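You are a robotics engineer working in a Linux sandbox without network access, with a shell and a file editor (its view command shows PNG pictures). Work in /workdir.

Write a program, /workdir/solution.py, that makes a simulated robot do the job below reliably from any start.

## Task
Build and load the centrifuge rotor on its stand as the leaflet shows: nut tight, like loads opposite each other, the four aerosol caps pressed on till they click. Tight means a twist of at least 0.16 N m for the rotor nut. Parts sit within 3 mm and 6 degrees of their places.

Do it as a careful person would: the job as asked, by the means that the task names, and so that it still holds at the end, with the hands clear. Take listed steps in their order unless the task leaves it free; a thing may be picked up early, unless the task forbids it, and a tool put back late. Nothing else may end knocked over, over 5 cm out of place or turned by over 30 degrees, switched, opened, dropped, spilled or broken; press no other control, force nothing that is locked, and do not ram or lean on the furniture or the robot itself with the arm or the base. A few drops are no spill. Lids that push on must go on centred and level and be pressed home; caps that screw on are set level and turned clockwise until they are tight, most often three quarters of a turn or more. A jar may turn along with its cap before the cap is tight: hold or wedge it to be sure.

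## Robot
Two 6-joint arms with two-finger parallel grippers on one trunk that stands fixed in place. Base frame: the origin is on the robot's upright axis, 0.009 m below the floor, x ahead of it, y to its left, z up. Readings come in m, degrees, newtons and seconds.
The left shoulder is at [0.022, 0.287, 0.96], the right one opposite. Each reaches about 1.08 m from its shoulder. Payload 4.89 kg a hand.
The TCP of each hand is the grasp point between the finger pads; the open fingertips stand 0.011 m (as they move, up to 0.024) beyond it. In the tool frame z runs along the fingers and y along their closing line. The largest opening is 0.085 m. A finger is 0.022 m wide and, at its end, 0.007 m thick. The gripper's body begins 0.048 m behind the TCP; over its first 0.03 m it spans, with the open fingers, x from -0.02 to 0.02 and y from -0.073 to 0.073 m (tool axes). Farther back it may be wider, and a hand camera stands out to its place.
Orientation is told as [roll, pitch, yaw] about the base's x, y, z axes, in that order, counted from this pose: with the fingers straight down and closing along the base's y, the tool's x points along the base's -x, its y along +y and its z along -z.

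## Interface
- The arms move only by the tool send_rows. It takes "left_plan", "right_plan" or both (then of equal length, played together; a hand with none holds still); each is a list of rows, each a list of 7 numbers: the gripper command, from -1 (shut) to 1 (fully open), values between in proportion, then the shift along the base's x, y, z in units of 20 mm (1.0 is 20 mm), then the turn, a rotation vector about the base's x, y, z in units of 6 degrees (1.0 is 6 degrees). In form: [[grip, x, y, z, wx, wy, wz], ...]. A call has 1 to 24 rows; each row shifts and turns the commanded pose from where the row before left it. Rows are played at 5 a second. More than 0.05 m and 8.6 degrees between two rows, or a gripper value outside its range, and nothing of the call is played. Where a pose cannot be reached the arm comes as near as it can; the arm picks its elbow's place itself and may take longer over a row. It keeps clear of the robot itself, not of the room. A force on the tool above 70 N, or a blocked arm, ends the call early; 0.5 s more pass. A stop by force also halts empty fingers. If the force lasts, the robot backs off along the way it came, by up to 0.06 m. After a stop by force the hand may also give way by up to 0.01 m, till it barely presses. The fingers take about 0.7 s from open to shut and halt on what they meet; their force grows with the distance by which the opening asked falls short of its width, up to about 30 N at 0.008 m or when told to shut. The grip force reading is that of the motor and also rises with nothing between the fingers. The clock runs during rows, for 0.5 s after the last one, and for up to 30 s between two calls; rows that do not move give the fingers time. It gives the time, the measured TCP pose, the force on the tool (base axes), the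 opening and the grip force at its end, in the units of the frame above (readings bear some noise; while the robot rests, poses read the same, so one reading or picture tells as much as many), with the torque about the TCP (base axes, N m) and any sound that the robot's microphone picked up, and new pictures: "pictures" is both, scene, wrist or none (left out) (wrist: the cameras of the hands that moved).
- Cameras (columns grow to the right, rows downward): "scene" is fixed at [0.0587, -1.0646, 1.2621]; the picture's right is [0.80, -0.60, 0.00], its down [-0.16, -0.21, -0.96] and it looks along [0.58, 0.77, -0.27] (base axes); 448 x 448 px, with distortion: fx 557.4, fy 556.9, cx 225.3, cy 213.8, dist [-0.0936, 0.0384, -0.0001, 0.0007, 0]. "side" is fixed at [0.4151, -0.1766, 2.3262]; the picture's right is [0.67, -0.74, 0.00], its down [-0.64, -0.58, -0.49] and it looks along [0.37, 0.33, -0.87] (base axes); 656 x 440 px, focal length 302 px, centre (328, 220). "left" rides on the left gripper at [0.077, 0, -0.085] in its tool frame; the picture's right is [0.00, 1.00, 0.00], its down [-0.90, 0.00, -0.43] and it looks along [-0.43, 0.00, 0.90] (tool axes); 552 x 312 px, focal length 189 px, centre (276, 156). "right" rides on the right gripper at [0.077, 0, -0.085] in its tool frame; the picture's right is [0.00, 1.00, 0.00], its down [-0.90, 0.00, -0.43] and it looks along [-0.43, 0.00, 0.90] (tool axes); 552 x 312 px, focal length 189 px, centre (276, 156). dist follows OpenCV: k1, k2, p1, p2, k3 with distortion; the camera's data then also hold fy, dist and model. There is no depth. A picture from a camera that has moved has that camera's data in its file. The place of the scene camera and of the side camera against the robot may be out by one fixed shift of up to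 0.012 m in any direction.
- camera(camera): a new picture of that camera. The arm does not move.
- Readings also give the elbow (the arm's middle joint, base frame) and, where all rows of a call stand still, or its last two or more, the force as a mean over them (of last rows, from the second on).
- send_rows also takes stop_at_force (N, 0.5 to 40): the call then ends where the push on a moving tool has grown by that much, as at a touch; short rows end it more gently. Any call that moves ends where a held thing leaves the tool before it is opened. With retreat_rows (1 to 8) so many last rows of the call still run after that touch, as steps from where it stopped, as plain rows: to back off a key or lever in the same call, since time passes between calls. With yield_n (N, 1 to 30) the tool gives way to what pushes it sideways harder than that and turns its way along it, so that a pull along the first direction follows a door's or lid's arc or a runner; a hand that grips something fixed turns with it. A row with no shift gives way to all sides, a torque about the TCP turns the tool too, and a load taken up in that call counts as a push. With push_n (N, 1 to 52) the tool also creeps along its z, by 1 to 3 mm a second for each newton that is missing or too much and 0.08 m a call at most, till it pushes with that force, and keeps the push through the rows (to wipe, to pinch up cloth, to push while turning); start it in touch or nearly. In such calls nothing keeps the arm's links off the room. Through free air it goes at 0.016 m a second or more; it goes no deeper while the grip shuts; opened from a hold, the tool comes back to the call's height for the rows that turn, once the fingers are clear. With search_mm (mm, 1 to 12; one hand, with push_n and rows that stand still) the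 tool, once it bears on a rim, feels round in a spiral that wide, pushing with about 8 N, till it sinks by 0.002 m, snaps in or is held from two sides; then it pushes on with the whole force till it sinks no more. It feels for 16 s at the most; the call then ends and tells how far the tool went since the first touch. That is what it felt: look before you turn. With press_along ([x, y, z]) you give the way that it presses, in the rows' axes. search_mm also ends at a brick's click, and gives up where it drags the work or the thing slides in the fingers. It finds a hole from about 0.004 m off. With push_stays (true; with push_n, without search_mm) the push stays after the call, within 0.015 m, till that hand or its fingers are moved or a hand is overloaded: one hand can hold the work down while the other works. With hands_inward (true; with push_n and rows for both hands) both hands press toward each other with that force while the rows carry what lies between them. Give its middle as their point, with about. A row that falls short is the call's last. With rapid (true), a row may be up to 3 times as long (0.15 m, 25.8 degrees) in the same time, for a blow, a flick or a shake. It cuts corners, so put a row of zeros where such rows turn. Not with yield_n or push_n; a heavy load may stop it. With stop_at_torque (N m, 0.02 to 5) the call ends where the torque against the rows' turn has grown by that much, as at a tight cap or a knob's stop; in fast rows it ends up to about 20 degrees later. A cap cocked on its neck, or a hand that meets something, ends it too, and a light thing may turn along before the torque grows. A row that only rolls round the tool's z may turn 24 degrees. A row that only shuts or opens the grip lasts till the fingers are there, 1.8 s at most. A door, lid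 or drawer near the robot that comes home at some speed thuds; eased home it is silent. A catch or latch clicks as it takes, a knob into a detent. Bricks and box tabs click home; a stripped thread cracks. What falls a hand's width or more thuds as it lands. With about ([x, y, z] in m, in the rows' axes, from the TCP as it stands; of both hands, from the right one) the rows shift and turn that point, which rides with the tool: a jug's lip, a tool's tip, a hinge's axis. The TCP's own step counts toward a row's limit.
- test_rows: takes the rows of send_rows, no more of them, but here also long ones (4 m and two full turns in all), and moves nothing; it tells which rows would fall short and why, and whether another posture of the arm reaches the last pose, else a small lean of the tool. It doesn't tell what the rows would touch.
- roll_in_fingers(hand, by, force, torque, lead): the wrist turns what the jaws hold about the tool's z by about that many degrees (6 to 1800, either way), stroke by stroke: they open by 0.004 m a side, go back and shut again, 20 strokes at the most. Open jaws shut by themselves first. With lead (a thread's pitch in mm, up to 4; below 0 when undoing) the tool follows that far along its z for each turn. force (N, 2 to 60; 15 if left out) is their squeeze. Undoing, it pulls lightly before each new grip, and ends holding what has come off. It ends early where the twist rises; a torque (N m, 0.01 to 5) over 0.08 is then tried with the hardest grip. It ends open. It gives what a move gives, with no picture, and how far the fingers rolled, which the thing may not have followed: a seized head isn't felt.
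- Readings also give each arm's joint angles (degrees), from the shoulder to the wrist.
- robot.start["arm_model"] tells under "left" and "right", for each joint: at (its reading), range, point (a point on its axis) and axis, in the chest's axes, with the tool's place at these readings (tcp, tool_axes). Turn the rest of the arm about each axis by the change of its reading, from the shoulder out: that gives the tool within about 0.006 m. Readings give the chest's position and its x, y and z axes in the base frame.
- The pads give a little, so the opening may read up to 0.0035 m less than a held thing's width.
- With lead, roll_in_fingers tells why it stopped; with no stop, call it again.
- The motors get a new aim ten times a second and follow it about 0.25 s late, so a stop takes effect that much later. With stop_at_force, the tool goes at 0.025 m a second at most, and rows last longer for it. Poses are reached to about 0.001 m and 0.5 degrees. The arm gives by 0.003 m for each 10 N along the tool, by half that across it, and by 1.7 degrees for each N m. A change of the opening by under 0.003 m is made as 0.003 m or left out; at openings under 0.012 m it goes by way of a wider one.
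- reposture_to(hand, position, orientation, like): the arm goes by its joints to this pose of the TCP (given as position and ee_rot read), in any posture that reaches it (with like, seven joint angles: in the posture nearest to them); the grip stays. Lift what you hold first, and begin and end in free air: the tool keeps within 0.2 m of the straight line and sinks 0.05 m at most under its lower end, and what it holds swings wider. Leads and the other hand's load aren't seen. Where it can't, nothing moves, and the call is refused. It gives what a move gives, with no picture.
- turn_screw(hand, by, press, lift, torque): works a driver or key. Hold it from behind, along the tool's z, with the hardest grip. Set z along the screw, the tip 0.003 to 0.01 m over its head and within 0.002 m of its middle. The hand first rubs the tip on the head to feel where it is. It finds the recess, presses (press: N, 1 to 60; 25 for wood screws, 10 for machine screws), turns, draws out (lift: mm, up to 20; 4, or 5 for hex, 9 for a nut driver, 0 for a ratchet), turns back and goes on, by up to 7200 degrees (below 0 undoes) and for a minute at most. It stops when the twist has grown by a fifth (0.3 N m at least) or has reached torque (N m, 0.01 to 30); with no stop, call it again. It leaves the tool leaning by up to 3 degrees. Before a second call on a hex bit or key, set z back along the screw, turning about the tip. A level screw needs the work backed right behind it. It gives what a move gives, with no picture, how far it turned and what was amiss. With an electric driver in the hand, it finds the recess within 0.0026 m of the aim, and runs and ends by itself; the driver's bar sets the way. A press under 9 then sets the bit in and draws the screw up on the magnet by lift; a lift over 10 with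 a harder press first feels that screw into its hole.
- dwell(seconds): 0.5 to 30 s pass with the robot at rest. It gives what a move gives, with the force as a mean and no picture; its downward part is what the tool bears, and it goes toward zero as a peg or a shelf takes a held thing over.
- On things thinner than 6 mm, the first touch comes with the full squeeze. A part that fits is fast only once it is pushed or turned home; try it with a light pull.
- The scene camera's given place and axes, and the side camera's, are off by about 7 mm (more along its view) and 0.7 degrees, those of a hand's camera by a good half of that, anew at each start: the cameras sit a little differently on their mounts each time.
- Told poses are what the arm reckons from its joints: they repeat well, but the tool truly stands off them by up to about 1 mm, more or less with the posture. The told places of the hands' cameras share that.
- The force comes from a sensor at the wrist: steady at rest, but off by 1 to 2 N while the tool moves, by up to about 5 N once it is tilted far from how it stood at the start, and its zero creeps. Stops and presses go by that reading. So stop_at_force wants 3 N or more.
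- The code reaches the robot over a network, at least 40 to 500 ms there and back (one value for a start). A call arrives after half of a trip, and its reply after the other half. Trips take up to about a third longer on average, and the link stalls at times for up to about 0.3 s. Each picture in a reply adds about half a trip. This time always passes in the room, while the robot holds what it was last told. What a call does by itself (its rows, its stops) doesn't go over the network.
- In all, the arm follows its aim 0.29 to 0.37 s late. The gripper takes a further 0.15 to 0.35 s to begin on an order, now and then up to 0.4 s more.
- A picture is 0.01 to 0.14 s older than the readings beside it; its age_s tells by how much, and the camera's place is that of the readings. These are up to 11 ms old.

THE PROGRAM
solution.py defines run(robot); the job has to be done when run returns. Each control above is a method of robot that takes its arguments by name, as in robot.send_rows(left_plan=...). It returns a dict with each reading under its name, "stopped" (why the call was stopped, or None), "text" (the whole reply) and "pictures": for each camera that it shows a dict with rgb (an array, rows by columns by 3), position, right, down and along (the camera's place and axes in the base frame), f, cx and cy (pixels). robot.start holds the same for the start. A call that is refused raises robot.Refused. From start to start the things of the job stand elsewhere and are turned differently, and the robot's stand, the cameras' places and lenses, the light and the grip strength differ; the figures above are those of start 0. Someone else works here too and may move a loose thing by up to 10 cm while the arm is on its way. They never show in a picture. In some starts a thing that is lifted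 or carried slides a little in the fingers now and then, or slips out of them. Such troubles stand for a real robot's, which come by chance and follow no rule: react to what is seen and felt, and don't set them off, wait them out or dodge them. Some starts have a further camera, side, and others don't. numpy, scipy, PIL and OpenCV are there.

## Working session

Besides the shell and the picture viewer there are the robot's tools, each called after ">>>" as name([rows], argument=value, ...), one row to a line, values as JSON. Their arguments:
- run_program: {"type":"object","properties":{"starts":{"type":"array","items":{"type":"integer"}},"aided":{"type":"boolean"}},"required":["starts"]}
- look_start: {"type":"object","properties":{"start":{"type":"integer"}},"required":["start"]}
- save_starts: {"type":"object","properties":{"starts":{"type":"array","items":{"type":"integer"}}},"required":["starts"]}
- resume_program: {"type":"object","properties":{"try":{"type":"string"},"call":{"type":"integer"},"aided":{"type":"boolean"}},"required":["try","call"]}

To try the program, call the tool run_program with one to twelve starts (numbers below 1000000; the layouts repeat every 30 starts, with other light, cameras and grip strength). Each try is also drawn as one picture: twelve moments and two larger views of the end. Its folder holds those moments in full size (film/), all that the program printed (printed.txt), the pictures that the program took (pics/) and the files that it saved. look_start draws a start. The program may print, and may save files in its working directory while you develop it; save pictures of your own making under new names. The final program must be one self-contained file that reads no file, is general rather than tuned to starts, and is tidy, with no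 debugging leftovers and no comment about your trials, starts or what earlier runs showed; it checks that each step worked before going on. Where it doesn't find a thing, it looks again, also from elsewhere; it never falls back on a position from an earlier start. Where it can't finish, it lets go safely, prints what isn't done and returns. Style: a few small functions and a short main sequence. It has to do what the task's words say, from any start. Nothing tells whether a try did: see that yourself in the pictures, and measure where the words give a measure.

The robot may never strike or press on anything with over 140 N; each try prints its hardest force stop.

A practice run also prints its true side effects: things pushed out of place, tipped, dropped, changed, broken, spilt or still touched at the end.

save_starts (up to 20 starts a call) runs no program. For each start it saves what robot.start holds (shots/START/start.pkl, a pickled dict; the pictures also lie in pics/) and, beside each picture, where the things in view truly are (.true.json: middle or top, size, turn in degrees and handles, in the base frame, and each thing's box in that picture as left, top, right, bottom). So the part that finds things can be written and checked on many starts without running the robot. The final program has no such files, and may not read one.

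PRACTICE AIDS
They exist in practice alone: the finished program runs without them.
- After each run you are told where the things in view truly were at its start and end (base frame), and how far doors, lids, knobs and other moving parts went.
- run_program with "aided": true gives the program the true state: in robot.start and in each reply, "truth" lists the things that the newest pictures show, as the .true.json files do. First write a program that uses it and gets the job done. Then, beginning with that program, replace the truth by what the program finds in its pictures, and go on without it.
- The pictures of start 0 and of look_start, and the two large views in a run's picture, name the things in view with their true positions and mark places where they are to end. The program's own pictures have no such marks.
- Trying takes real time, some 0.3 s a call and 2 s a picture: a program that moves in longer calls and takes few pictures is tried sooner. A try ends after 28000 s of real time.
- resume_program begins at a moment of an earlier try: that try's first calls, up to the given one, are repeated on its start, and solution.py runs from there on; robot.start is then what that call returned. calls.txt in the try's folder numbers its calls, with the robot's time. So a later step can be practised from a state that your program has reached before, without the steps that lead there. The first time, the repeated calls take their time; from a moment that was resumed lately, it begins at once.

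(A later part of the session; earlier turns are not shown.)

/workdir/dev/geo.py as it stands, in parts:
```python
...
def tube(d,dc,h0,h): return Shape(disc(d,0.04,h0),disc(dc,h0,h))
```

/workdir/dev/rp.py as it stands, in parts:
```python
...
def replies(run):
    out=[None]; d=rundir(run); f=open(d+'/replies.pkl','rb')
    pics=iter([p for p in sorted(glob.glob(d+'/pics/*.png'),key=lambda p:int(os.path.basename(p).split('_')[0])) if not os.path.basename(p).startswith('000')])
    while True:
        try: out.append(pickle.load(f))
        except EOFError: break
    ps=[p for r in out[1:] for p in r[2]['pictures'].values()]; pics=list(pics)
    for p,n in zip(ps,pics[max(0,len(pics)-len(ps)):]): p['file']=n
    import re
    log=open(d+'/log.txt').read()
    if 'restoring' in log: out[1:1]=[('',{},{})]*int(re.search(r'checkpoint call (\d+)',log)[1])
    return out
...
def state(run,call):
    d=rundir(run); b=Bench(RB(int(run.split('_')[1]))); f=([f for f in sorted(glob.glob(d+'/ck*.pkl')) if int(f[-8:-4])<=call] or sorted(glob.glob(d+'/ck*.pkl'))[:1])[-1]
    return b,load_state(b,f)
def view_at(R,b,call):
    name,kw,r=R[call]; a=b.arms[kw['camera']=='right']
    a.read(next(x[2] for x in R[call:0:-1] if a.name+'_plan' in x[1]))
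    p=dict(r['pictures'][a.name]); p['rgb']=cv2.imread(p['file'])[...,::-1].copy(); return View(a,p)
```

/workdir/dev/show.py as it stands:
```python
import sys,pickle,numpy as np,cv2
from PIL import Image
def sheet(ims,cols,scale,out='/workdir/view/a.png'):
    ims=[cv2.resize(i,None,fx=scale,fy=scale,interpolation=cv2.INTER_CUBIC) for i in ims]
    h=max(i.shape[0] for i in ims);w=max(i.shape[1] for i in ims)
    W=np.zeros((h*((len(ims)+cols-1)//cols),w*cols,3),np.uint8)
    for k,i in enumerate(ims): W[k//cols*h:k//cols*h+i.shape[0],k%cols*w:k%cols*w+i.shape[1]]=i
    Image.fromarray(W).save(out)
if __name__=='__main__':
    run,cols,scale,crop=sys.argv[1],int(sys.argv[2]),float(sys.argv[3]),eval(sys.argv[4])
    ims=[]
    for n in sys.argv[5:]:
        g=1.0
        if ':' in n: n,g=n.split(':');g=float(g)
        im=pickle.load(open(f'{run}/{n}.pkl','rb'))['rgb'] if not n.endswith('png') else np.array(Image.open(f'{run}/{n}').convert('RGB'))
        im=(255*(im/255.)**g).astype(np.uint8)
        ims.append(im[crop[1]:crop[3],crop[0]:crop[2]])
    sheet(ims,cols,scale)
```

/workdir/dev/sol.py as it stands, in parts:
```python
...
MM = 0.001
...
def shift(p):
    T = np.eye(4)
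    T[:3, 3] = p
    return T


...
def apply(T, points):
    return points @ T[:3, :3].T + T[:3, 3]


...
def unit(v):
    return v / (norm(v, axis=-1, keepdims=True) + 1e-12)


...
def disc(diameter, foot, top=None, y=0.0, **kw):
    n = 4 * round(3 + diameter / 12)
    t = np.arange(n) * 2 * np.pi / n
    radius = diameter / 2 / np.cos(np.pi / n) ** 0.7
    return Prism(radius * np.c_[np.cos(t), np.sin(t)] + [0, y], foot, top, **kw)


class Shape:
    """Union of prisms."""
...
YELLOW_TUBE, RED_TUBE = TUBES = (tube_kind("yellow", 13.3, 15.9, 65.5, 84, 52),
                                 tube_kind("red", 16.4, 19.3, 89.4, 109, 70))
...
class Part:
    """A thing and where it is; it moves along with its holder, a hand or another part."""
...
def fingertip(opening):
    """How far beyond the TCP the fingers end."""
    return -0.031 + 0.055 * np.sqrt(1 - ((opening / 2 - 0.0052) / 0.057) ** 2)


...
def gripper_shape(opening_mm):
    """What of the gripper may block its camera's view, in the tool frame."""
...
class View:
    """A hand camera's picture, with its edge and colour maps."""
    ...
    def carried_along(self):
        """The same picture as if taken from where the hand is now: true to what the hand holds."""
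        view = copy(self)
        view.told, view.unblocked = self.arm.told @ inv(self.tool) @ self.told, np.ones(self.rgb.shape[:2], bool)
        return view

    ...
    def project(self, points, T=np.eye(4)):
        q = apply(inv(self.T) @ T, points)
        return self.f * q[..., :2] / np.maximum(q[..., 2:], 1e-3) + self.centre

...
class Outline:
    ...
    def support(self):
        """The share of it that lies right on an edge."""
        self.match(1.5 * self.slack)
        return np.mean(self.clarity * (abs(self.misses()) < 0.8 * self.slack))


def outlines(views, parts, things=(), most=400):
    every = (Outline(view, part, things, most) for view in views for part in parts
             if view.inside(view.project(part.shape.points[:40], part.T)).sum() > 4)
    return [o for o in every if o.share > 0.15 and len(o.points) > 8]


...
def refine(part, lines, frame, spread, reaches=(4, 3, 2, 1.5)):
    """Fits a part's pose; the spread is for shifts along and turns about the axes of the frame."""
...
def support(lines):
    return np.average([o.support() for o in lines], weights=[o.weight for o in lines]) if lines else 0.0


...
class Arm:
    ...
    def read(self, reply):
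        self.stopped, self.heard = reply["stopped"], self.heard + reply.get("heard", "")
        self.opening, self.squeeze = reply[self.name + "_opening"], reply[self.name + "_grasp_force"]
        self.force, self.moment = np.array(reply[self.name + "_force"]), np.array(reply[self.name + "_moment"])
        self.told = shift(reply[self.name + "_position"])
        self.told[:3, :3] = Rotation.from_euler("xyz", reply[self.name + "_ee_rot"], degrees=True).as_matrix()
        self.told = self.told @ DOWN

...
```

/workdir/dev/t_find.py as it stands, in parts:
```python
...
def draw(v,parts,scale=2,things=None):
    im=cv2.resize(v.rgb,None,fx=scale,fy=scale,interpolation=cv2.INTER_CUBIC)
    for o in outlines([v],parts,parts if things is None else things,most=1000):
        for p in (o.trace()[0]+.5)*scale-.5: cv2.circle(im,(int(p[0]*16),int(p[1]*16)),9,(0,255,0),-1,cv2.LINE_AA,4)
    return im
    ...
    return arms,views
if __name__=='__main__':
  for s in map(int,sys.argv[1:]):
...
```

```bash
cd /workdir/dev; cat src/1_geometry.py | sed -n 60,142p; cat src/5_arm.py
```

```text
def dot(a, b):
    return (a * b).sum(-1)


def grid(*axes):
    return np.stack(np.meshgrid(*axes, indexing="ij"), -1).reshape(-1, len(axes)).astype(float)


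class Prism:
    """Convex prism (given in mm) as edge samples and bounding planes; without a top, a drawn line."""

    def __init__(self, outline, foot, top=None, at=np.eye(4)):
        a = np.c_[outline, np.zeros(len(outline))] * MM
        b, up = np.roll(a, -1, 0), np.tile(Z, (len(a), 1))
        side, low = unit(np.cross(b - a, Z)), foot * MM * Z
        self.solid = top is not None
        edges = [(a + low, b + low, up, up, True)]
        if self.solid:
            high = top * MM * Z
            edges = [(a + low, b + low, side, -up, True), (a + high, b + high, side, up, True),
                     (a + low, a + high, side, np.roll(side, 1, 0), len(a) < 9)]
            normals = np.r_[side, [Z, -Z]] @ at[:3, :3].T
            self.planes = np.c_[normals, np.r_[dot(side, a), high[2], -low[2]] + normals @ at[:3, 3]]
        rows = [(p + t * (q - p), unit(q - p), m, n, np.full(3, sharp))
                for *ends, sharp in edges for p, q, m, n in zip(*ends)
                for t in np.linspace(0, 1, 2 * int(norm(q - p) / 0.002 + 1) + 1)[1::2]]
        self.samples = np.array(rows)
        self.samples[:, :4] = self.samples[:, :4] @ at[:3, :3].T
        self.samples[:, 0] += at[:3, 3]


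def box(size_x, size_y, foot, top=None, x=0.0, y=0.0, **kw):
    corners = np.array([[-1, -1], [1, -1], [1, 1], [-1, 1]])
    return Prism(corners * [size_x / 2, size_y / 2] + [x, y], foot, top, **kw)


def disc(diameter, foot, top=None, y=0.0, **kw):
    n = 4 * round(3 + diameter / 12)
    t = np.arange(n) * 2 * np.pi / n
    radius = diameter / 2 / np.cos(np.pi / n) ** 0.7
    return Prism(radius * np.c_[np.cos(t), np.sin(t)] + [0, y], foot, top, **kw)


class Shape:
    """Union of prisms."""

    def __init__(self, *prisms):
        planes = [p.planes for p in prisms if p.solid]
        self.planes = np.concatenate(planes).astype(np.float32)
        self.firsts = np.cumsum([0] + [len(p) for p in planes[:-1]])
        samples = np.random.default_rng(0).permutation(np.concatenate([p.samples for p in prisms]))
        p, _, m, n, sharp = samples.transpose(1, 0, 2)
        filled = sum(self.distance(p + 2e-4 * d) < -1e-5 for d in (m + n, m - n, n - m))
        real = np.where(sharp[:, 0] > 0, filled % 2 == 0, filled == 0)
        self.points, self.tangents, self.face_a, self.face_b, sharp = samples[real].transpose(1, 0, 2)
        self.sharp = sharp[:, 0] > 0
        self.centre = (p.min(0) + p.max(0)) / 2
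        self.radius = norm(p - self.centre, axis=1).max()

    def heights(self, points):
        return points.astype(np.float32) @ self.planes[:, :3].T - self.planes[:, 3]

    def distance(self, points):
        return np.maximum.reduceat(self.heights(points), self.firsts, -1).min(-1)

    def hides(self, points, eye):
        """For each point, whether the shape lies between it and the eye."""
        ray = unit(points - eye)
        hidden = norm(self.centre - eye - ray * (ray @ (self.centre - eye))[:, None], axis=1) < self.radius
        if hidden.any():
            a, b = self.heights(points[hidden]) + 2e-4, self.heights(eye) + 2e-4
            t = a / np.where(a == b, 1e-9, a - b)
            enter = np.maximum.reduceat(np.where(a >= b, t, 0), self.firsts, 1)
            leave = np.minimum.reduceat(np.where(a < b, t, 1), self.firsts, 1)
            hidden[hidden] = (enter < leave).any(1)
        return hidden

    def facing(self, eye):
        """Indices of the samples on edges and outlines that are turned to the eye."""
        a, b = dot(eye - self.points, self.face_a) > 0, dot(eye - self.points, self.face_b) > 0
        return np.flatnonzero(np.where(self.sharp, a | b, a ^ b))


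# ---------------------------------------------------------------- the arms

DOWN = turn(Y, 180)
FINGER_PLAY, WIDE = 0.011, 0.085
USUAL_BENCH_HEIGHT = 0.74  # where the calibration starts from
UPPER_ARM, FOREARM, WRIST_ASIDE, WRIST_LINK, HAND = 0.425, 0.392, 0.134, 0.1, 0.242
LOWEST, HIGHEST = np.array([-80, -40, 14, -50, 22, -170]), np.array([80, 100, 150, 260, 158, 170])


class Trouble(Exception):
    """A step didn't work."""


def bearing(force):
    """The options with which a move bears straight down with this force."""
    return {"push_n": float(np.clip(force, 1, 52)), "press_along": [0, 0, -1]}


class Arm:
    def __init__(self, robot, name):
        self.robot, self.name = robot, name
        self.mirror = np.array([1, 1 if name == "left" else -1, 1])
        self.foot = np.add(robot.start["arm_model"][name]["point"][0], robot.start["chest position"])
        self.mount, self.origin, self.casts = np.eye(4), USUAL_BENCH_HEIGHT * Z, []
        self.heard, self.gripped, self.failed_poses = "", 0, []
        self.read(robot.start)
        self.aim, self.arrivals, self.wanted = self.told, 1, self.opening

    def read(self, reply):
        self.stopped, self.heard = reply["stopped"], self.heard + reply.get("heard", "")
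        self.opening, self.squeeze = reply[self.name + "_opening"], reply[self.name + "_grasp_force"]
        self.force, self.moment = np.array(reply[self.name + "_force"]), np.array(reply[self.name + "_moment"])
        self.told = shift(reply[self.name + "_position"])
        self.told[:3, :3] = Rotation.from_euler("xyz", reply[self.name + "_ee_rot"], degrees=True).as_matrix()
        self.told = self.told @ DOWN

    @property
    def T(self):
        return shift(-self.origin) @ self.told

    @property
    def shoulder(self):
        return self.foot - self.origin

    def joints(self, poses):
        """Joint angles for tool poses, elbow up."""
        x, z = poses[:, :3, 0] * self.mirror, poses[:, :3, 2] * self.mirror
        wrist = (poses[:, :3, 3] - self.shoulder) * self.mirror - HAND * z
        aside = np.arcsin(np.minimum(WRIST_ASIDE / norm(wrist[:, :2], axis=1), 1))
        heading = np.arctan2(wrist[:, 1], wrist[:, 0]) + aside
        out = np.c_[np.cos(heading), np.sin(heading), 0 * heading]
        across = np.cross(Z, out)
        link = unit(np.cross(z, across))
        far, high = dot(wrist - WRIST_LINK * link, out), (wrist - WRIST_LINK * link)[:, 2]
        stretch = (far ** 2 + high ** 2 - UPPER_ARM ** 2 - FOREARM ** 2) / (2 * UPPER_ARM * FOREARM)
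        elbow, yaw = np.arccos(np.clip([stretch, -dot(z, across)], -1, 1))
        lean = np.arctan2(far, high) - np.arctan2(FOREARM * np.sin(elbow), UPPER_ARM + FOREARM * np.cos(elbow))
        pitch = lean + elbow + np.arctan2(link[:, 2], dot(link, out))
        roll = np.arctan2(dot(np.cross(link, x), z), -dot(link, x))
        return np.degrees(np.c_[-heading, lean, elbow, pitch, yaw, roll])

    def reaches(self, poses):
        q = self.joints(np.reshape(poses, (-1, 4, 4)))
        return ((q > LOWEST) & (q < HIGHEST)).all(1)

    def links(self, q):
        """Tool poses for joint angles, and for each some points along the wrist and forearm."""
        swing, lean, elbow, pitch, yaw, roll = np.radians(q).T[..., None]
        out, across = np.cos(swing) * X - np.sin(swing) * Y, np.sin(swing) * X + np.cos(swing) * Y

        def towards(angle):
            return np.sin(angle) * out + np.cos(angle) * Z

        link, forearm = towards(lean + elbow - pitch + np.pi / 2), towards(lean + elbow)
        corner = UPPER_ARM * towards(lean) + FOREARM * forearm - WRIST_ASIDE * across
        z = -np.cos(yaw) * across + np.sin(yaw) * np.cross(across, link)
        x = -np.cos(roll) * link + np.sin(roll) * np.cross(z, link)
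        points = [corner + d * link for d in (-0.025, 0.04)] + [corner + d * across for d in (0.06, 0.15)]
        points += [corner + 0.127 * across - d * forearm for d in (0, 0.07, 0.14, 0.21)]
        poses = np.tile(np.eye(4), (len(q), 1, 1))
        x, z = x * self.mirror, z * self.mirror
        tcp = (corner + WRIST_LINK * link) * self.mirror + HAND * z + self.shoulder
        poses[:, :3] = np.stack([x, np.cross(z, x), z, tcp], 2)
        return poses, np.stack(points, 1) * self.mirror + self.shoulder

    def send(self, steps, **options):
        """Plays steps (shift, turn in degrees) and keeps track of the commanded pose. True if all were played."""
        grip = min(1, self.wanted / 0.0425 - 1)
        rows = [[float(v) for v in (grip, *(move / 0.02), *(spin / 6))] for move, spin in steps]
        try:
            self.read(self.robot.send_rows(**{self.name + "_plan": rows}, **options))
        except self.robot.Refused as refusal:
            raise Trouble(f"a move was refused: {refusal}") from refusal
        for move, spin in steps:
            self.move_aim(move, spin)
        move, spin = gap(self.aim, self.told)
        astray = self.stopped or "push_n" in options or norm(move) > 0.003
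        self.arrivals = 0 if astray else min(self.arrivals + 1, 5)
        self.move_aim(move / max(self.arrivals, 1), spin / max(self.arrivals, 1))
        if self.opening < 0.7 * self.gripped or self.gripped and "left the tool" in (self.stopped or ""):
            self.gripped = 0
            raise Trouble("the part slipped out of the fingers")
        return not self.stopped

    def move_aim(self, move, spin):
        place = self.aim[:3, 3]
        self.aim = nudge([*(place + move), *np.radians(spin)]) @ shift(-place) @ self.aim

    def follow(self, poses, pace=0.04, **options):
        """Goes through the poses in straight lines. False if something stopped the arm."""
        steps, last = [], shift(-self.origin) @ self.aim
        for pose in poses:
            move, spin = gap(last, pose)
            count = int(max(norm(move) / pace, norm(spin) / 8.4)) + 1
            steps, last = steps + count * [(move / count, spin / count)], pose
        return all(self.send(steps[i:i + 24], **options) for i in range(0, len(steps), 24))

    def stay(self, rows=1, **options):
        return self.send(rows * [(np.zeros(3), np.zeros(3))], **options)

    def push(self, force, rows=3, **options):
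        self.stay(rows, **bearing(force), **options)

    def grip(self, width, more=0):
        self.wanted = 0
        self.stay()
        if not -0.0045 < self.opening - width < 0.0045 + more:
            raise Trouble("the fingers didn't close on the part")
        self.gripped = width

    def let_go(self):
        self.gripped, self.wanted = 0, max(self.opening, 0.005) + FINGER_PLAY
        self.stay()

    @contextmanager
    def trying(self, tool):
        """Notes the tool pose if what is tried there doesn't work, so that the next try is another."""
        self.failed_poses.append(tool)
        yield
        self.failed_poses.pop()

    def reluctance(self, tools):
        return sum(2 * np.exp(-norm((tools - T) * [1, 1, 1, 30], axis=(1, 2)) ** 2) for T in self.failed_poses)

    def look(self):
        reply = self.robot.camera(camera=self.name)
        self.heard += reply.get("heard", "")
        return View(self, reply["pictures"][self.name])
```

```bash
cd /workdir/dev; nproc; cat t_find.py | head -20; cat > h1.py <<'E'
from rp import *
import re
from multiprocessing import Pool
def one(d):
    run=os.path.basename(d).replace('_start','_'); out=[]
    if not os.path.exists(d+'/log.txt') or not os.path.exists(d+'/replies.pkl'): return out
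    log=open(d+'/log.txt').read().splitlines()
    if any('restoring' in l for l in log): return out
    try:
        R=replies(run)
        cur=None; last=0; ck=0
        for i,l in enumerate(log):
            m=re.search(r'#(\d+)',l)
            if m: last=int(m[1])
            m=re.search(r'checkpoint call (\d+)',l)
            if m: ck=int(m[1])
            m=re.search(r'plan (red|yellow) tube.*True',l)
            if m: cur=dict(run=run,kind=m[1],ck=ck,holds=[],line=l,ev=[]); out.append(cur); continue
            if ' plan ' in l and 'aside' not in l: cur=None
            if cur is None: continue
            if '] close' in l: cur['grip']=last+2; cur['close']=l
            if ' hold ' in l: cur['holds'].append((last,l))
            if 'lowered' in l or 'eased' in l or 'TROUBLE' in l: cur['ev'].append(l)
        res=[]
        for c in out:
            if 'grip' not in c or not c['holds']: continue
            b,seats=state(run,c['ck'])
            c['views']=[]
            for last,l in c['holds']:
                cs=[k for k in (last-1,last+1) if R[k][0]=='camera']
                vs=[view_at(R,b,k) for k in cs]
                c['views'].append([dict(file=R[k][2]['pictures'][v.arm.name]['file'],told=v.told,tool=v.tool,f=v.f,centre=v.centre,opening=v.arm.opening) for k,v in zip(cs,vs)])
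            a=vs[0].arm; a.read(R[c['grip']][2]); c['toolT']=a.T; c['mount']=a.mount; c['origin']=a.origin; c['arm']=a.name
            res.append(c)
        return res
    except Exception as e:
        print(run,repr(e)[:80]); return []
if __name__=='__main__':
    ds=[d for d in sorted(glob.glob('/workdir/runs/02[0-8]_start*'))]
    with Pool(4) as p: cs=sum(p.map(one,ds),[])
    pickle.dump(cs,open('tubes.pkl','wb')); print(len(cs)); print(cs[-1]['line'],cs[-1]['close'])
    for c in cs:
        if len(c['ev'])>1 or 'SLID' in c['holds'][0][1]: print(c['run'],c['kind'],len(c['holds']),re.sub(r'\s+',' ',c['holds'][0][1])[:120],[e.split()[2][:3] if 'cpu' in e.split()[1] else e.split()[1][:3] for e in c['ev']][:8])
E
time python3 h1.py
```

```text
2
from sol import *
import sol, sys, json, glob
from show import sheet
class FakeArm:
    def __init__(s): s.mount=np.eye(4); s.origin=np.array([0,0,0.74])
def truth(s):
    th={}
    for f in glob.glob(f'/workdir/shots/{s%30}/pics/*.true.json'):
        for t in json.load(open(f))['things']: th[(t['name'],tuple(t['centre']))]=t
    return list(th.values())
def draw(v,parts,scale=2,things=None):
    im=cv2.resize(v.rgb,None,fx=scale,fy=scale,interpolation=cv2.INTER_CUBIC)
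    for o in outlines([v],parts,parts if things is None else things,most=1000):
        for p in (o.trace()[0]+.5)*scale-.5: cv2.circle(im,(int(p[0]*16),int(p[1]*16)),9,(0,255,0),-1,cv2.LINE_AA,4)
    return im
def loadviews(s):
    arms=[FakeArm(),FakeArm()]; views=[]
    for a,h in zip(arms,'lr'):
        for k in range(7):
            pic=pickle.load(open(f'/workdir/runs/008_start{s}/{h}{k}.pkl','rb'))
346
684s cpu38 plan red tube 3.2 right (19, 0, 0) [ 696.1 -392.2    4. ] [ 801.6 -130.7   31.6] True 691s cpu38 [94] close [0.2 0.4 0. ] [0. 0. 0.] 0.807
021_73 yellow 1 590s cpu39 hold 0.662 [-0.5 -0.5 -0.1] [0.1, -0.1, -0.0] 0.71 [-2.1 -0.4 1.5] [-0.3, -1.4, 0.0] SLID ['low', 'eas']
021_76 yellow 1 566s cpu35 hold 0.66 [0.3 0.3 0.2] [-0.1, -1.0, 0.0] 0.71 [-2.5 0.1 3.3] [-0.2, -1.7, 0.0] SLID ['low', 'eas']
021_76 yellow 6 646s cpu40 hold 0.499 [0.2 0.3 0.1] [-0.1, -1.9, 0.0] 0.635 [-2.8 0.3 7.4] [-0.1, -1.6, 0.0] SLID ['low', 'eas', '!!', 'low', '!!', 'low']
021_80 yellow 3 662s cpu59 hold 0.528 [0.2 0.5 0.1] [-0.1, -0.9, 0.0] 0.618 [1.6 0.5 0. ] [0.0, -17.6, -0.0] SLID ['!!', 'low']
021_80 yellow 1 704s cpu63 hold 0.659 [-0.5 0. -0. ] [-0.2, -0.7, 0.1] 0.572 [-1.6 0.1 1.4] [-0.3, -0.2, 0.1]  ['low', 'eas']
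021_81 yellow 1 639s cpu41 hold 0.74 [-0.5 -0.1 0. ] [-0.3, -1.0, 0.1] 0.64 [-1.9 0. 1.7] [-0.3, -0.4, 0.1]  ['low', 'eas']
021_82 yellow 1 663s cpu41 hold 0.823 [-0.5 -0.4 0. ] [-0.3, -1.7, 0.0] 0.741 [-2. -0.4 1.8] [-0.2, -1.1, 0.0]  ['low', 'eas']
023_88 yellow 1 691s cpu37 hold 0.733 [-0.4 -0.8 0. ] [-0.4, -1.6, 0.1] 0.643 [-1.9 -0.8 2. ] [-0.4, -1.0, 0.1]  ['low', 'eas']
023_88 yellow 1 731s cpu40 hold 0.73 [ 0. -0.4 0. ] [-0.1, -1.5, 0.0] 0.672 [-0.7 -0.4 0.9] [-0.1, -1.2, 0.0]  ['low', 'eas']
023_88 yellow 1 765s cpu42 hold 0.613 [-0.9 -0.4 -0.1] [-0.1, -1.4, -0.0] 0.543 [-1.4 -0.4 0.4] [-0.1, -1.1, -0.0]  ['low', 'eas']
023_88 yellow 1 814s cpu43 hold 0.778 [ 0.1 -0.5 0. ] [0.4, -0.6, 0.0] 0.696 [ 0.2 -0.4 -0.2] [0.5, -2.4, 0.0]  ['low', 'eas']
023_92 yellow 1 789s cpu43 hold 0.676 [ 1.3 -0.5 0.2] [0.1, -2.1, -0.0] 0.697 [-0.3 -0.5 3.7] [0.1, -1.7, -0.0] SLID ['low', 'eas']
023_95 red 1 572s cpu48 hold 0.753 [0.2 0.2 0.1] [-0.1, -1.0, 0.0] 0.687 [-1.2 0.2 2.2] [-0.1, -0.5, 0.0]  ['low', 'eas']
023_95 yellow 5 738s cpu61 hold 0.514 [0.6 0.1 0.1] [-0.0, 0.4, 0.0] 0.548 [-3. -0. 5.1] [0.3, 0.8, -0.2] SLID ['low', 'eas', 'low', 'eas', 'low', 'eas', '!!', 'low']
023_95 yellow 1 860s cpu65 hold 0.586 [0. 0.9 0.1] [-0.1, -0.3, 0.0] 0.593 [-1. 0.9 1.5] [-0.1, -0.2, 0.1] SLID ['low']
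024_101 yellow 1 666s cpu34 hold 0.665 [ 0.5 -0.6 0.2] [-0.4, -1.2, 0.2] 0.619 [-1. -0.6 2.1] [-0.5, -0.7, 0.2]  ['low', 'eas']
024_109 yellow 1 666s cpu37 hold 0.756 [-0.6 -0.1 -0. ] [0.1, -1.7, -0.0] 0.679 [-2.2 -0.1 2. ] [0.1, -1.1, -0.0]  ['low', 'eas']
024_93 red 2 670s cpu75 hold 0.707 [-0.1 -0.1 -0. ] [-0.3, -0.7, 0.1] 0.645 [-1.2 0.1 1.3] [-0.2, -0.5, 0.1]  ['low', 'eas', 'low']
024_98 yellow 1 815s cpu29 hold 0.584 [ 0.9 -0.5 0.2] [-0.1, -2.6, 0.0] 0.63 [-2.8 -0.6 5.9] [-0.2, -1.0, 0.1] SLID ['low', 'eas']
024_98 yellow 1 942s cpu37 hold 0.563 [ 0.6 -0.1 0.1] [-0.4, -0.9, 0.3] 0.578 [-1.7 -0. 4.1] [-0.4, -0.9, 0.3] SLID ['low', 'eas']
026_119 yellow 1 656s cpu38 hold 0.638 [0.8 0. 0.2] [-0.1, -2.0, 0.0] 0.664 [-2.4 0.2 5.1] [0.0, -0.4, -0.0] SLID ['low', 'eas']
026_119 yellow 1 688s cpu40 hold 0.705 [-0.2 0. 0. ] [0.7, -1.2, -0.1] 0.614 [-0.9 0. 1. ] [0.7, -1.0, -0.1]  ['low', 'eas']
027_121 red 1 749s cpu31 hold 0.739 [-0.3 0.3 -0. ] [0.0, -0.4, -0.0] 0.612 [-1.1 0.3 0.9] [-0.0, 0.0, 0.0]  ['low', 'eas']
027_121 yellow 1 904s cpu41 hold 0.875 [-0. 0.3 0.1] [0.2, -1.6, -0.0] 0.777 [-1.6 0.3 2.2] [0.2, -1.0, -0.0]  ['low', 'eas']
027_122 yellow 1 679s cpu33 hold 0.778 [ 0. -0.3 0.1] [0.1, -2.0, -0.0] 0.705 [-1.4 -0.3 1.7] [0.1, -1.4, -0.0]  ['low', 'eas']
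027_123 yellow 1 628s cpu41 hold 0.771 [ 0.1 -0.1 0.1] [-0.4, -1.1, 0.1] 0.69 [-1. -0.1 1.6] [-0.4, -0.6, 0.1]  ['low', 'eas']
027_126 yellow 1 903s cpu39 hold 0.841 [-0.4 -0.1 0. ] [-0.1, -1.0, 0.0] 0.758 [-1.1 -0.1 0.8] [-0.1, -0.6, 0.0]  ['low', 'eas']
027_128 yellow 1 637s cpu33 hold 0.754 [-0.6 -0.6 -0. ] [-0.1, -2.0, 0.0] 0.702 [-1.8 -0.5 1.2] [-0.1, -1.5, 0.0]  ['low', 'eas']
028_134 yellow 1 730s cpu38 hold 0.748 [ 0.2 -0.6 0.1] [-0.1, -1.3, 0.0] 0.693 [-0.3 -0.6 0.8] [-0.2, -1.1, 0.0]  ['low', 'eas']
028_135 yellow 1 706s cpu39 hold 0.861 [ 0.1 -0.3 0. ] [-0.2, -1.7, 0.0] 0.776 [-0. -0.3 0.3] [-0.2, -1.6, 0.0]  ['low', 'eas']
028_136 yellow 1 594s cpu35 hold 0.779 [-0.2 0.4 0.1] [-0.2, -0.2, 0.1] 0.782 [-2.2 0.6 2.3] [-0.3, -1.3, 0.1] SLID ['low']
028_137 red 23 573s cpu29 hold 0.748 [-0.5 0.4 -0. ] [0.1, -1.1, -0.0] 0.67 [-1.5 0.4 1.6] [0.1, -0.6, -0.0]  ['low', 'eas', 'low', 'eas', 'low', 'eas', '!!', 'low']
028_138 yellow 1 714s cpu63 hold 0.809 [-0.4 -0.3 -0. ] [0.1, -1.4, 0.0] 0.74 [-0.6 -0.3 0.1] [0.1, -1.3, 0.0]  ['low', 'eas']
028_139 red 1 655s cpu63 hold 0.69 [-0.1 -0.5 -0. ] [-0.0, -0.8, 0.0] 0.508 [-4.6 -0.3 4.8] [-0.6, -2.9, 0.2]  ['low', 'eas']
028_140 yellow 1 623s cpu36 hold 0.817 [-0.7 -0.7 -0.1] [-0.5, -1.8, 0.1] 0.741 [-1.9 -0.7 1.3] [-0.5, -1.2, 0.1]  ['low', 'eas']
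028_140 yellow 1 667s cpu38 hold 0.622 [-0.8 -0.4 -0.1] [0.3, -1.6, -0.0] 0.579 [-2.8 -0.6 2.3] [0.1, -0.7, -0.0]  ['low', 'eas']
028_141 yellow 1 699s cpu34 hold 0.905 [-0.7 0.2 -0.1] [-0.0, -1.4, -0.0] 0.807 [-1.6 0.2 1. ] [0.0, -1.0, -0.0]  ['low', 'eas']
028_143 yellow 1 598s cpu32 hold 0.758 [-0.1 0. 0. ] [-0.2, -2.0, 0.0] 0.704 [-1.1 -0. 1.2] [-0.2, -1.5, 0.0]  ['low', 'eas']
028_143 yellow 1 687s cpu39 hold 0.86 [-0.4 -0.1 -0. ] [0.6, -1.9, 0.0] 0.754 [-1.7 -0.2 1.3] [0.5, -1.4, 0.0]  ['low', 'eas']
real	0m4.323s
user	0m6.659s
sys	0m0.486s
```

```bash
cd /workdir/dev; cat > h2.py <<'E'
from rp import *
import re
CS=pickle.load(open('tubes.pkl','rb'))
class A:
    def __init__(s,c): s.mount,s.origin,s.casts,s.name=c['mount'],c['origin'],[],c['arm']
    @property
    def T(s): return shift(-s.origin)@s.told
def load(c,k=0):
    a=A(c); vs=[]
    for d in c['views'][k]:
        v=View.__new__(View); v.arm=a; v.rgb=cv2.imread(d['file'])[...,::-1].copy(); v.f,v.centre,v.told,v.tool=d['f'],d['centre'],d['told'],d['tool']
        a.opening,a.told=d['opening'],d['tool']; v.gripper=gripper_shape(round(a.opening/MM)); vs.append(v)
    kind=sol.RED_TUBE if c['kind']=='red' else sol.YELLOW_TUBE
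    nums=lambda s:np.array(re.search(r'\[([^\]]*)\]',s)[1].split(),float)
    start=nums(c['line'])*MM; 
    d=nums(c['close'].split('close')[1])*MM
    p=Part(kind,np.eye(4),a); p.local=inv(c['toolT'])@shift(start+d)
    pad=apply(p.local,(kind.height-0.009)*Z); p.local[1,3]-=pad[1]
    return p,vs,abs(start[2]-0.004)<0.001
def crop(v,p,s=5,over=True):
    im=draw(v.carried_along(),[p] if over else [],s); return im[90*s:230*s,252*s:300*s]
if __name__=='__main__':
    rows=[]
    for kind in ('red','yellow'):
        r=[]
        for c in [c for c in CS if c['kind']==kind][::-11][:4]:
            p,vs,ok=load(c)
            r+=[crop(vs[0],p,over=False),crop(vs[0],p)]
        rows.append(np.hstack(r))
    cv2.imwrite('/tmp/a.png',np.vstack(rows)[...,::-1])
E
python3 h2.py
```

```text
(no output)
```

View /tmp/a.png

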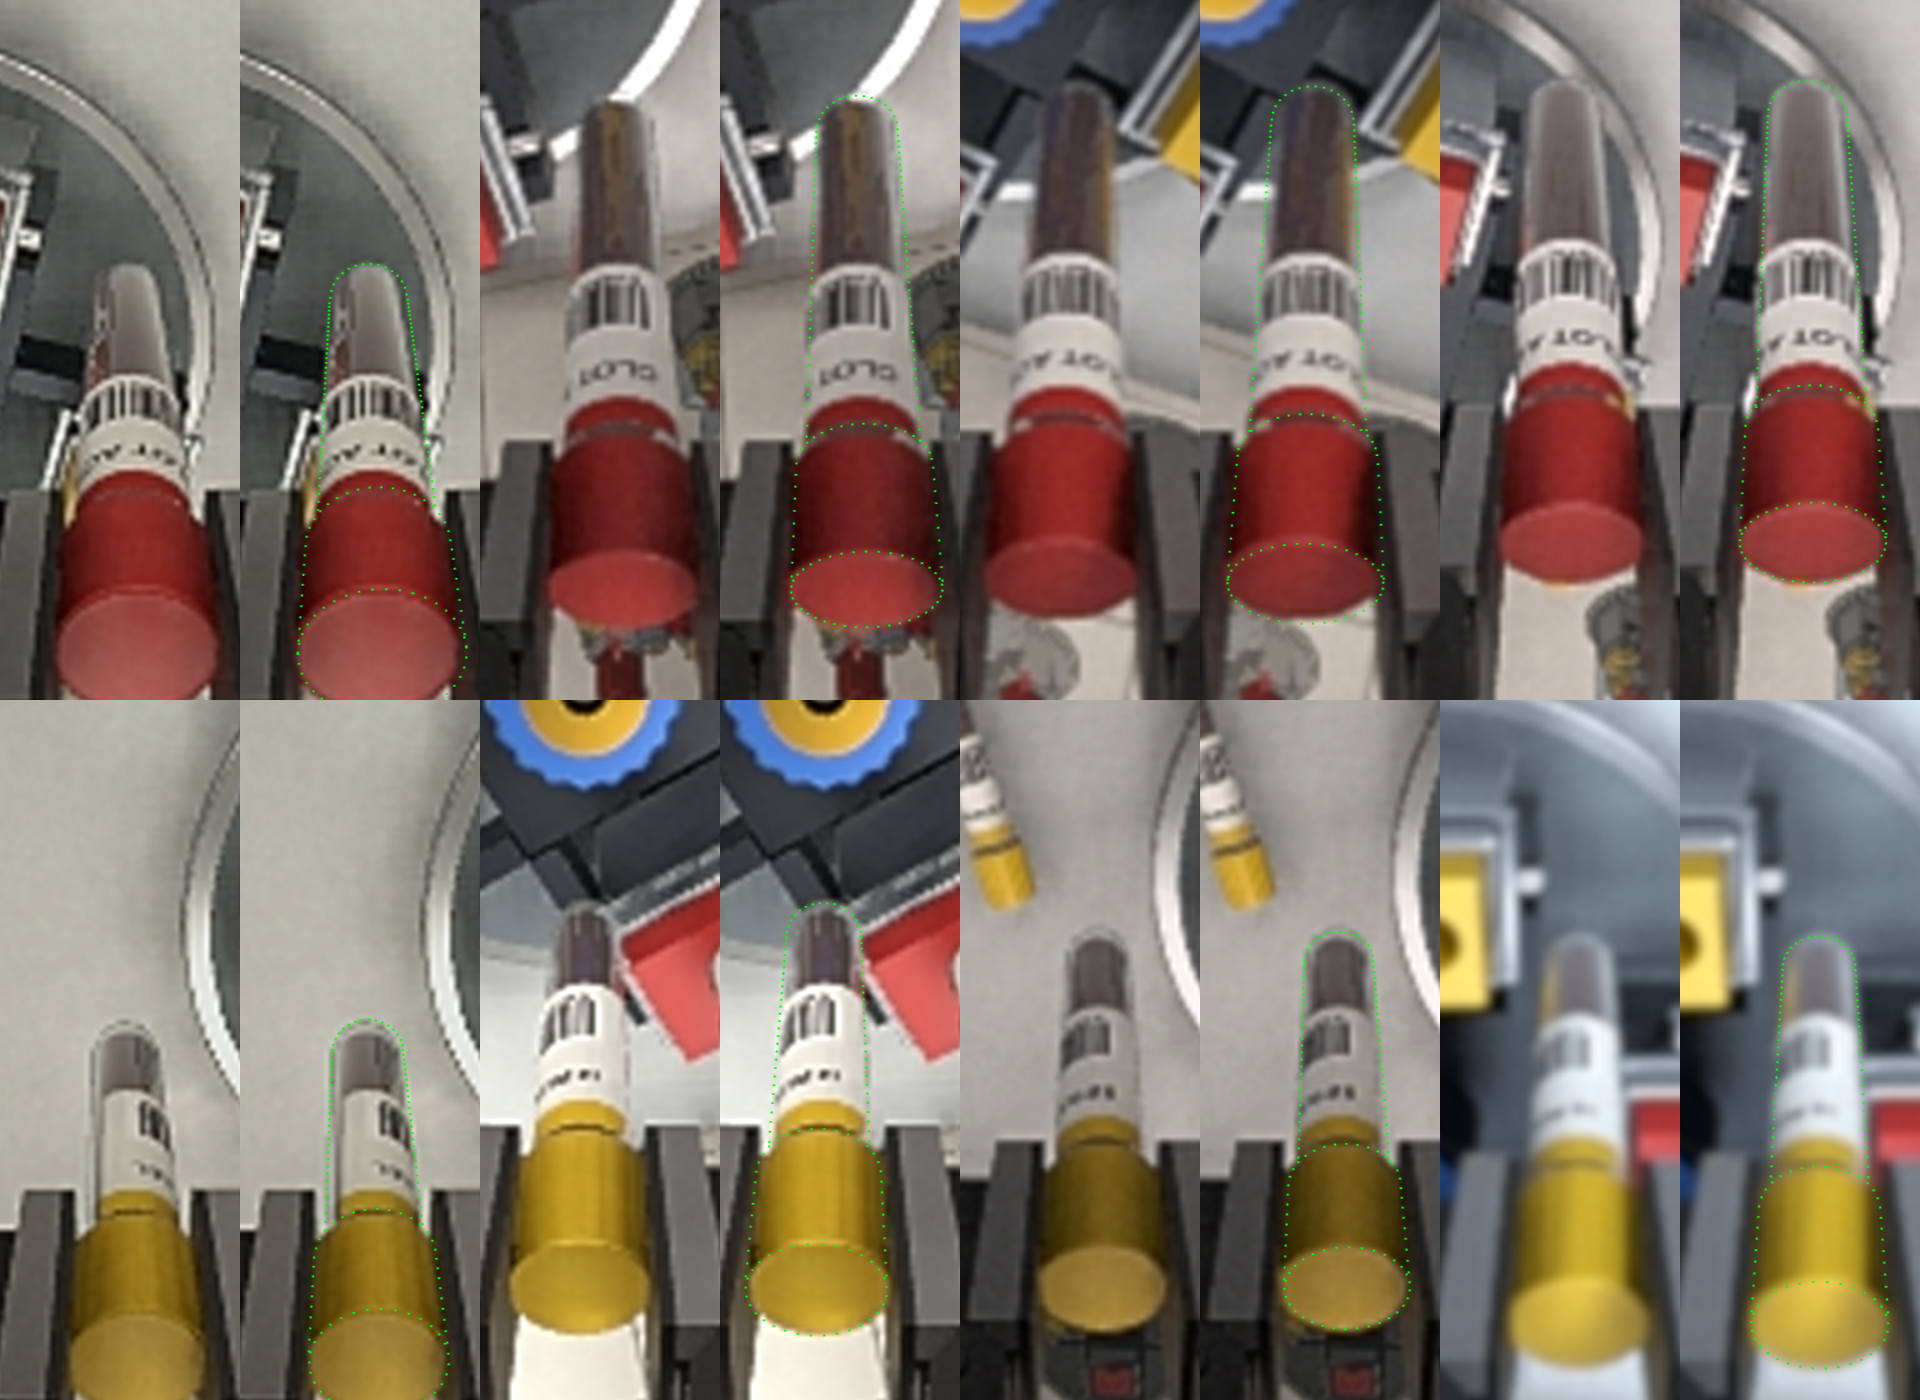

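```bash
cd /workdir/dev; cat > h3.py <<'E'
from h2 import *
ims=[]
for kind,r in (('red',8.2),('yellow',6.65)):
    rows=[];E=[]
    for c in [c for c in CS if c['kind']==kind]:
        p,vs,ok=load(c)
        if not ok: continue
        v=vs[0].carried_along(); eye=apply(inv(p.T),v.T[:3,3]); d=unit(eye*[1,1,0])
        z=np.arange(-15,p.kind.height*1000,0.1); pts=d*r*MM+z[:,None]*Z*MM
        uv=v.project(pts,p.T).astype(np.float32)
        prof=cv2.remap(v.rgb,uv[None],None,cv2.INTER_CUBIC)[0]
        lab=cv2.remap(v.lab,uv[None],None,cv2.INTER_CUBIC)[0]
        tilt=round(np.degrees(np.arcsin(p.local[0,2]))/10)*10
        rows.append((tilt,prof))
        from scipy.ndimage import gaussian_filter1d as gf
        g=norm(np.gradient(gf(lab,4,axis=0),axis=0),axis=1)
        rng=((38,50),(79,86)) if kind=='red' else ((20,31),(54,62))
        E.append([tilt]+[z[(g*((z>a)&(z<b))).argmax()] for a,b in rng])
    E=np.array(E)
    for t in sorted(set(E[:,0])):
        e=E[E[:,0]==t]; print(kind,t,len(e),np.median(e[:,1:],0).round(1),(1.48*np.median(abs(e[:,1:]-np.median(e[:,1:],0)),0)).round(2))
    im=np.array([p for t,p in sorted(rows,key=lambda x:x[0])]); im=np.repeat(im,3,0); im=np.pad(im,((0,10),(0,1240-im.shape[1]),(0,0))); im[-10:,50::100]=255; ims.append(im)
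cv2.imwrite('/tmp/a.png',np.vstack(ims)[...,::-1])
E
python3 h3.py
```

```text
red -40.0 2 [45.2 84.3] [4.66 0.  ]
red -30.0 12 [44.5 83.8] [3.77 0.44]
red -20.0 38 [43.9 84. ] [6.66 0.44]
red -10.0 33 [44.1 84.1] [5.18 0.44]
red 0.0 30 [47.8 84.3] [3.18 0.81]
yellow -30.0 2 [30.2 58.7] [0.59 0.74]
yellow -20.0 47 [30.  58.3] [0.89 0.74]
yellow -10.0 126 [30.6 58.8] [0.59 0.74]
yellow 0.0 51 [30.9 59. ] [0.15 0.74]
```

View /tmp/a.png

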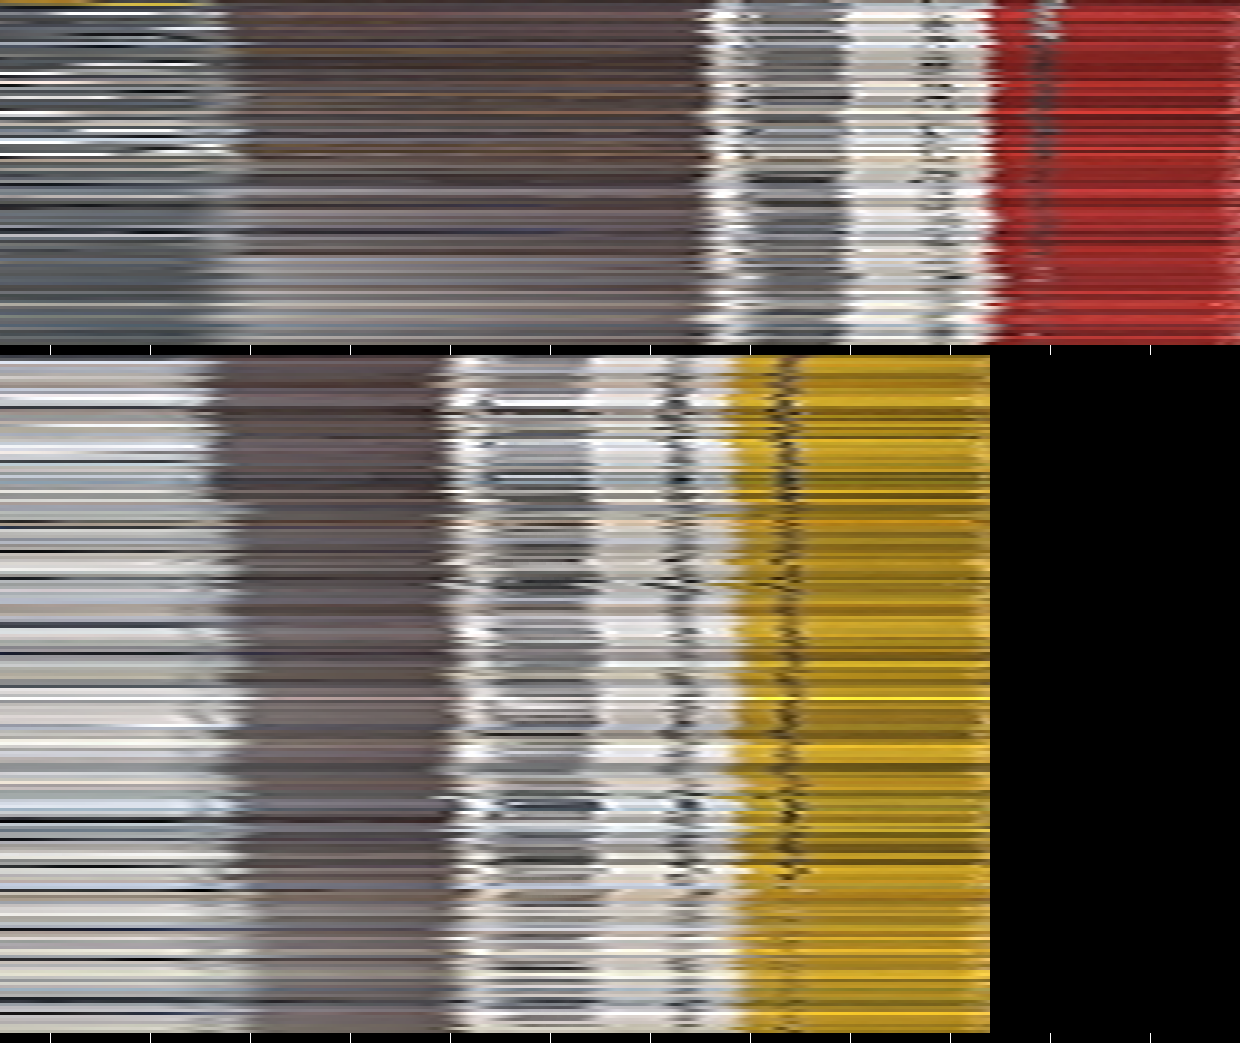

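```bash
cd /workdir/dev; cat > h4.py <<'E'
from h2 import *
sol.note=lambda *a:None
def shape(body,head,neck,length,thin,up,slim=0):
    lab,band=length-53.5,length-25.2
    return Shape(disc(head,neck,length),disc(body-slim,lab,neck),disc(body-slim,band),disc(body-thin,body/3+up,lab),disc(body/3,0,body/3+up))
def use(*a):
    sol.YELLOW_TUBE.shape=shape(13.3,15.9,65.5,84,*a); sol.RED_TUBE.shape=shape(16.4,19.3,89.4,109,*a)
DATA=[(c,)+load(c) for c in CS[::3]]; DATA=[d for d in DATA if d[3]]
def plain(name):
    for kind in ('red','yellow'):
        E=[]
        for c,p,vs,ok in DATA:
            if c['kind']!=kind: continue
            p.shape=p.kind.shape; T=p.T; arm=p.holder; views=[v.carried_along() for v in vs]
            for v,w in zip(views,vs): v.lab=w.lab
            pads=arm.T@shift((fingertip(arm.opening)-0.011)*Z)
            refine(p,outlines(views,[p]),pads,(0.0009,0.002,0.0004,0.01,0.03,0.01),(4,2,1.5))
            x=unit(pads[:3,0]*[1,1,0]); d=(p.T-T)[:3,3]*1000
            E.append([d@x,d@pads[:3,1],support(outlines(views,[p]))]); p.T=T
        E=np.array(E); print(name,kind,len(E),'mean',E.mean(0).round(2),'sd',E.std(0).round(2),'max',abs(E[:,:2]).max(0).round(2),'minsup',E[:,2].min().round(2))
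if __name__=='__main__':
    plain('old')
    for a in ((0.3,0),(1,0),(1,1),(1.5,1),(2,1),(1.5,2),(1.5,1,0.5),(1.5,1,0.9)):
        use(*a); plain(a)
E
python3 h4.py
```

```text
old red 37 mean [-1.2  -0.02  0.71] sd [1.1  0.37 0.05] max [3.08 1.03] minsup 0.6
old yellow 78 mean [-1.75  0.01  0.78] sd [0.89 0.42 0.07] max [3.26 1.07] minsup 0.6
(0.3, 0) red 37 mean [-1.03 -0.01  0.74] sd [1.08 0.39 0.06] max [2.9  1.06] minsup 0.63
(0.3, 0) yellow 78 mean [-1.46  0.02  0.79] sd [0.86 0.41 0.06] max [3.   1.04] minsup 0.65
(1, 0) red 37 mean [-0.95  0.05  0.75] sd [0.93 0.38 0.06] max [2.54 0.94] minsup 0.62
(1, 0) yellow 78 mean [-0.81 -0.03  0.78] sd [0.75 0.41 0.06] max [2.29 1.05] minsup 0.66
(1, 1) red 37 mean [-0.53  0.05  0.75] sd [0.77 0.35 0.06] max [2.   0.95] minsup 0.62
(1, 1) yellow 78 mean [-0.64 -0.02  0.8 ] sd [0.75 0.4  0.05] max [2.28 1.04] minsup 0.68
(1.5, 1) red 37 mean [-0.36  0.02  0.76] sd [0.76 0.42 0.06] max [1.69 1.07] minsup 0.62
(1.5, 1) yellow 78 mean [-0.58 -0.07  0.8 ] sd [0.67 0.41 0.05] max [2.08 1.1 ] minsup 0.68
(2, 1) red 37 mean [-0.15 -0.04  0.75] sd [0.83 0.45 0.06] max [1.94 1.46] minsup 0.59
(2, 1) yellow 78 mean [-0.51 -0.1   0.8 ] sd [0.61 0.4  0.05] max [1.9  1.12] minsup 0.69
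(1.5, 2) red 37 mean [0.01 0.02 0.75] sd [0.64 0.41 0.06] max [1.62 1.05] minsup 0.6
(1.5, 2) yellow 78 mean [-0.35 -0.05  0.8 ] sd [0.58 0.4  0.05] max [1.66 1.06] minsup 0.68
(1.5, 1, 0.5) red 37 mean [-0.17  0.07  0.75] sd [0.8  0.44 0.06] max [1.77 0.99] minsup 0.62
(1.5, 1, 0.5) yellow 78 mean [-0.21 -0.1   0.8 ] sd [0.73 0.42 0.05] max [2.14 1.09] minsup 0.68
(1.5, 1, 0.9) red 37 mean [0.12 0.13 0.75] sd [0.87 0.47 0.05] max [2.03 1.17] minsup 0.61
(1.5, 1, 0.9) yellow 78 mean [ 0.55 -0.11  0.78] sd [0.56 0.43 0.05] max [2.24 0.98] minsup 0.67
```

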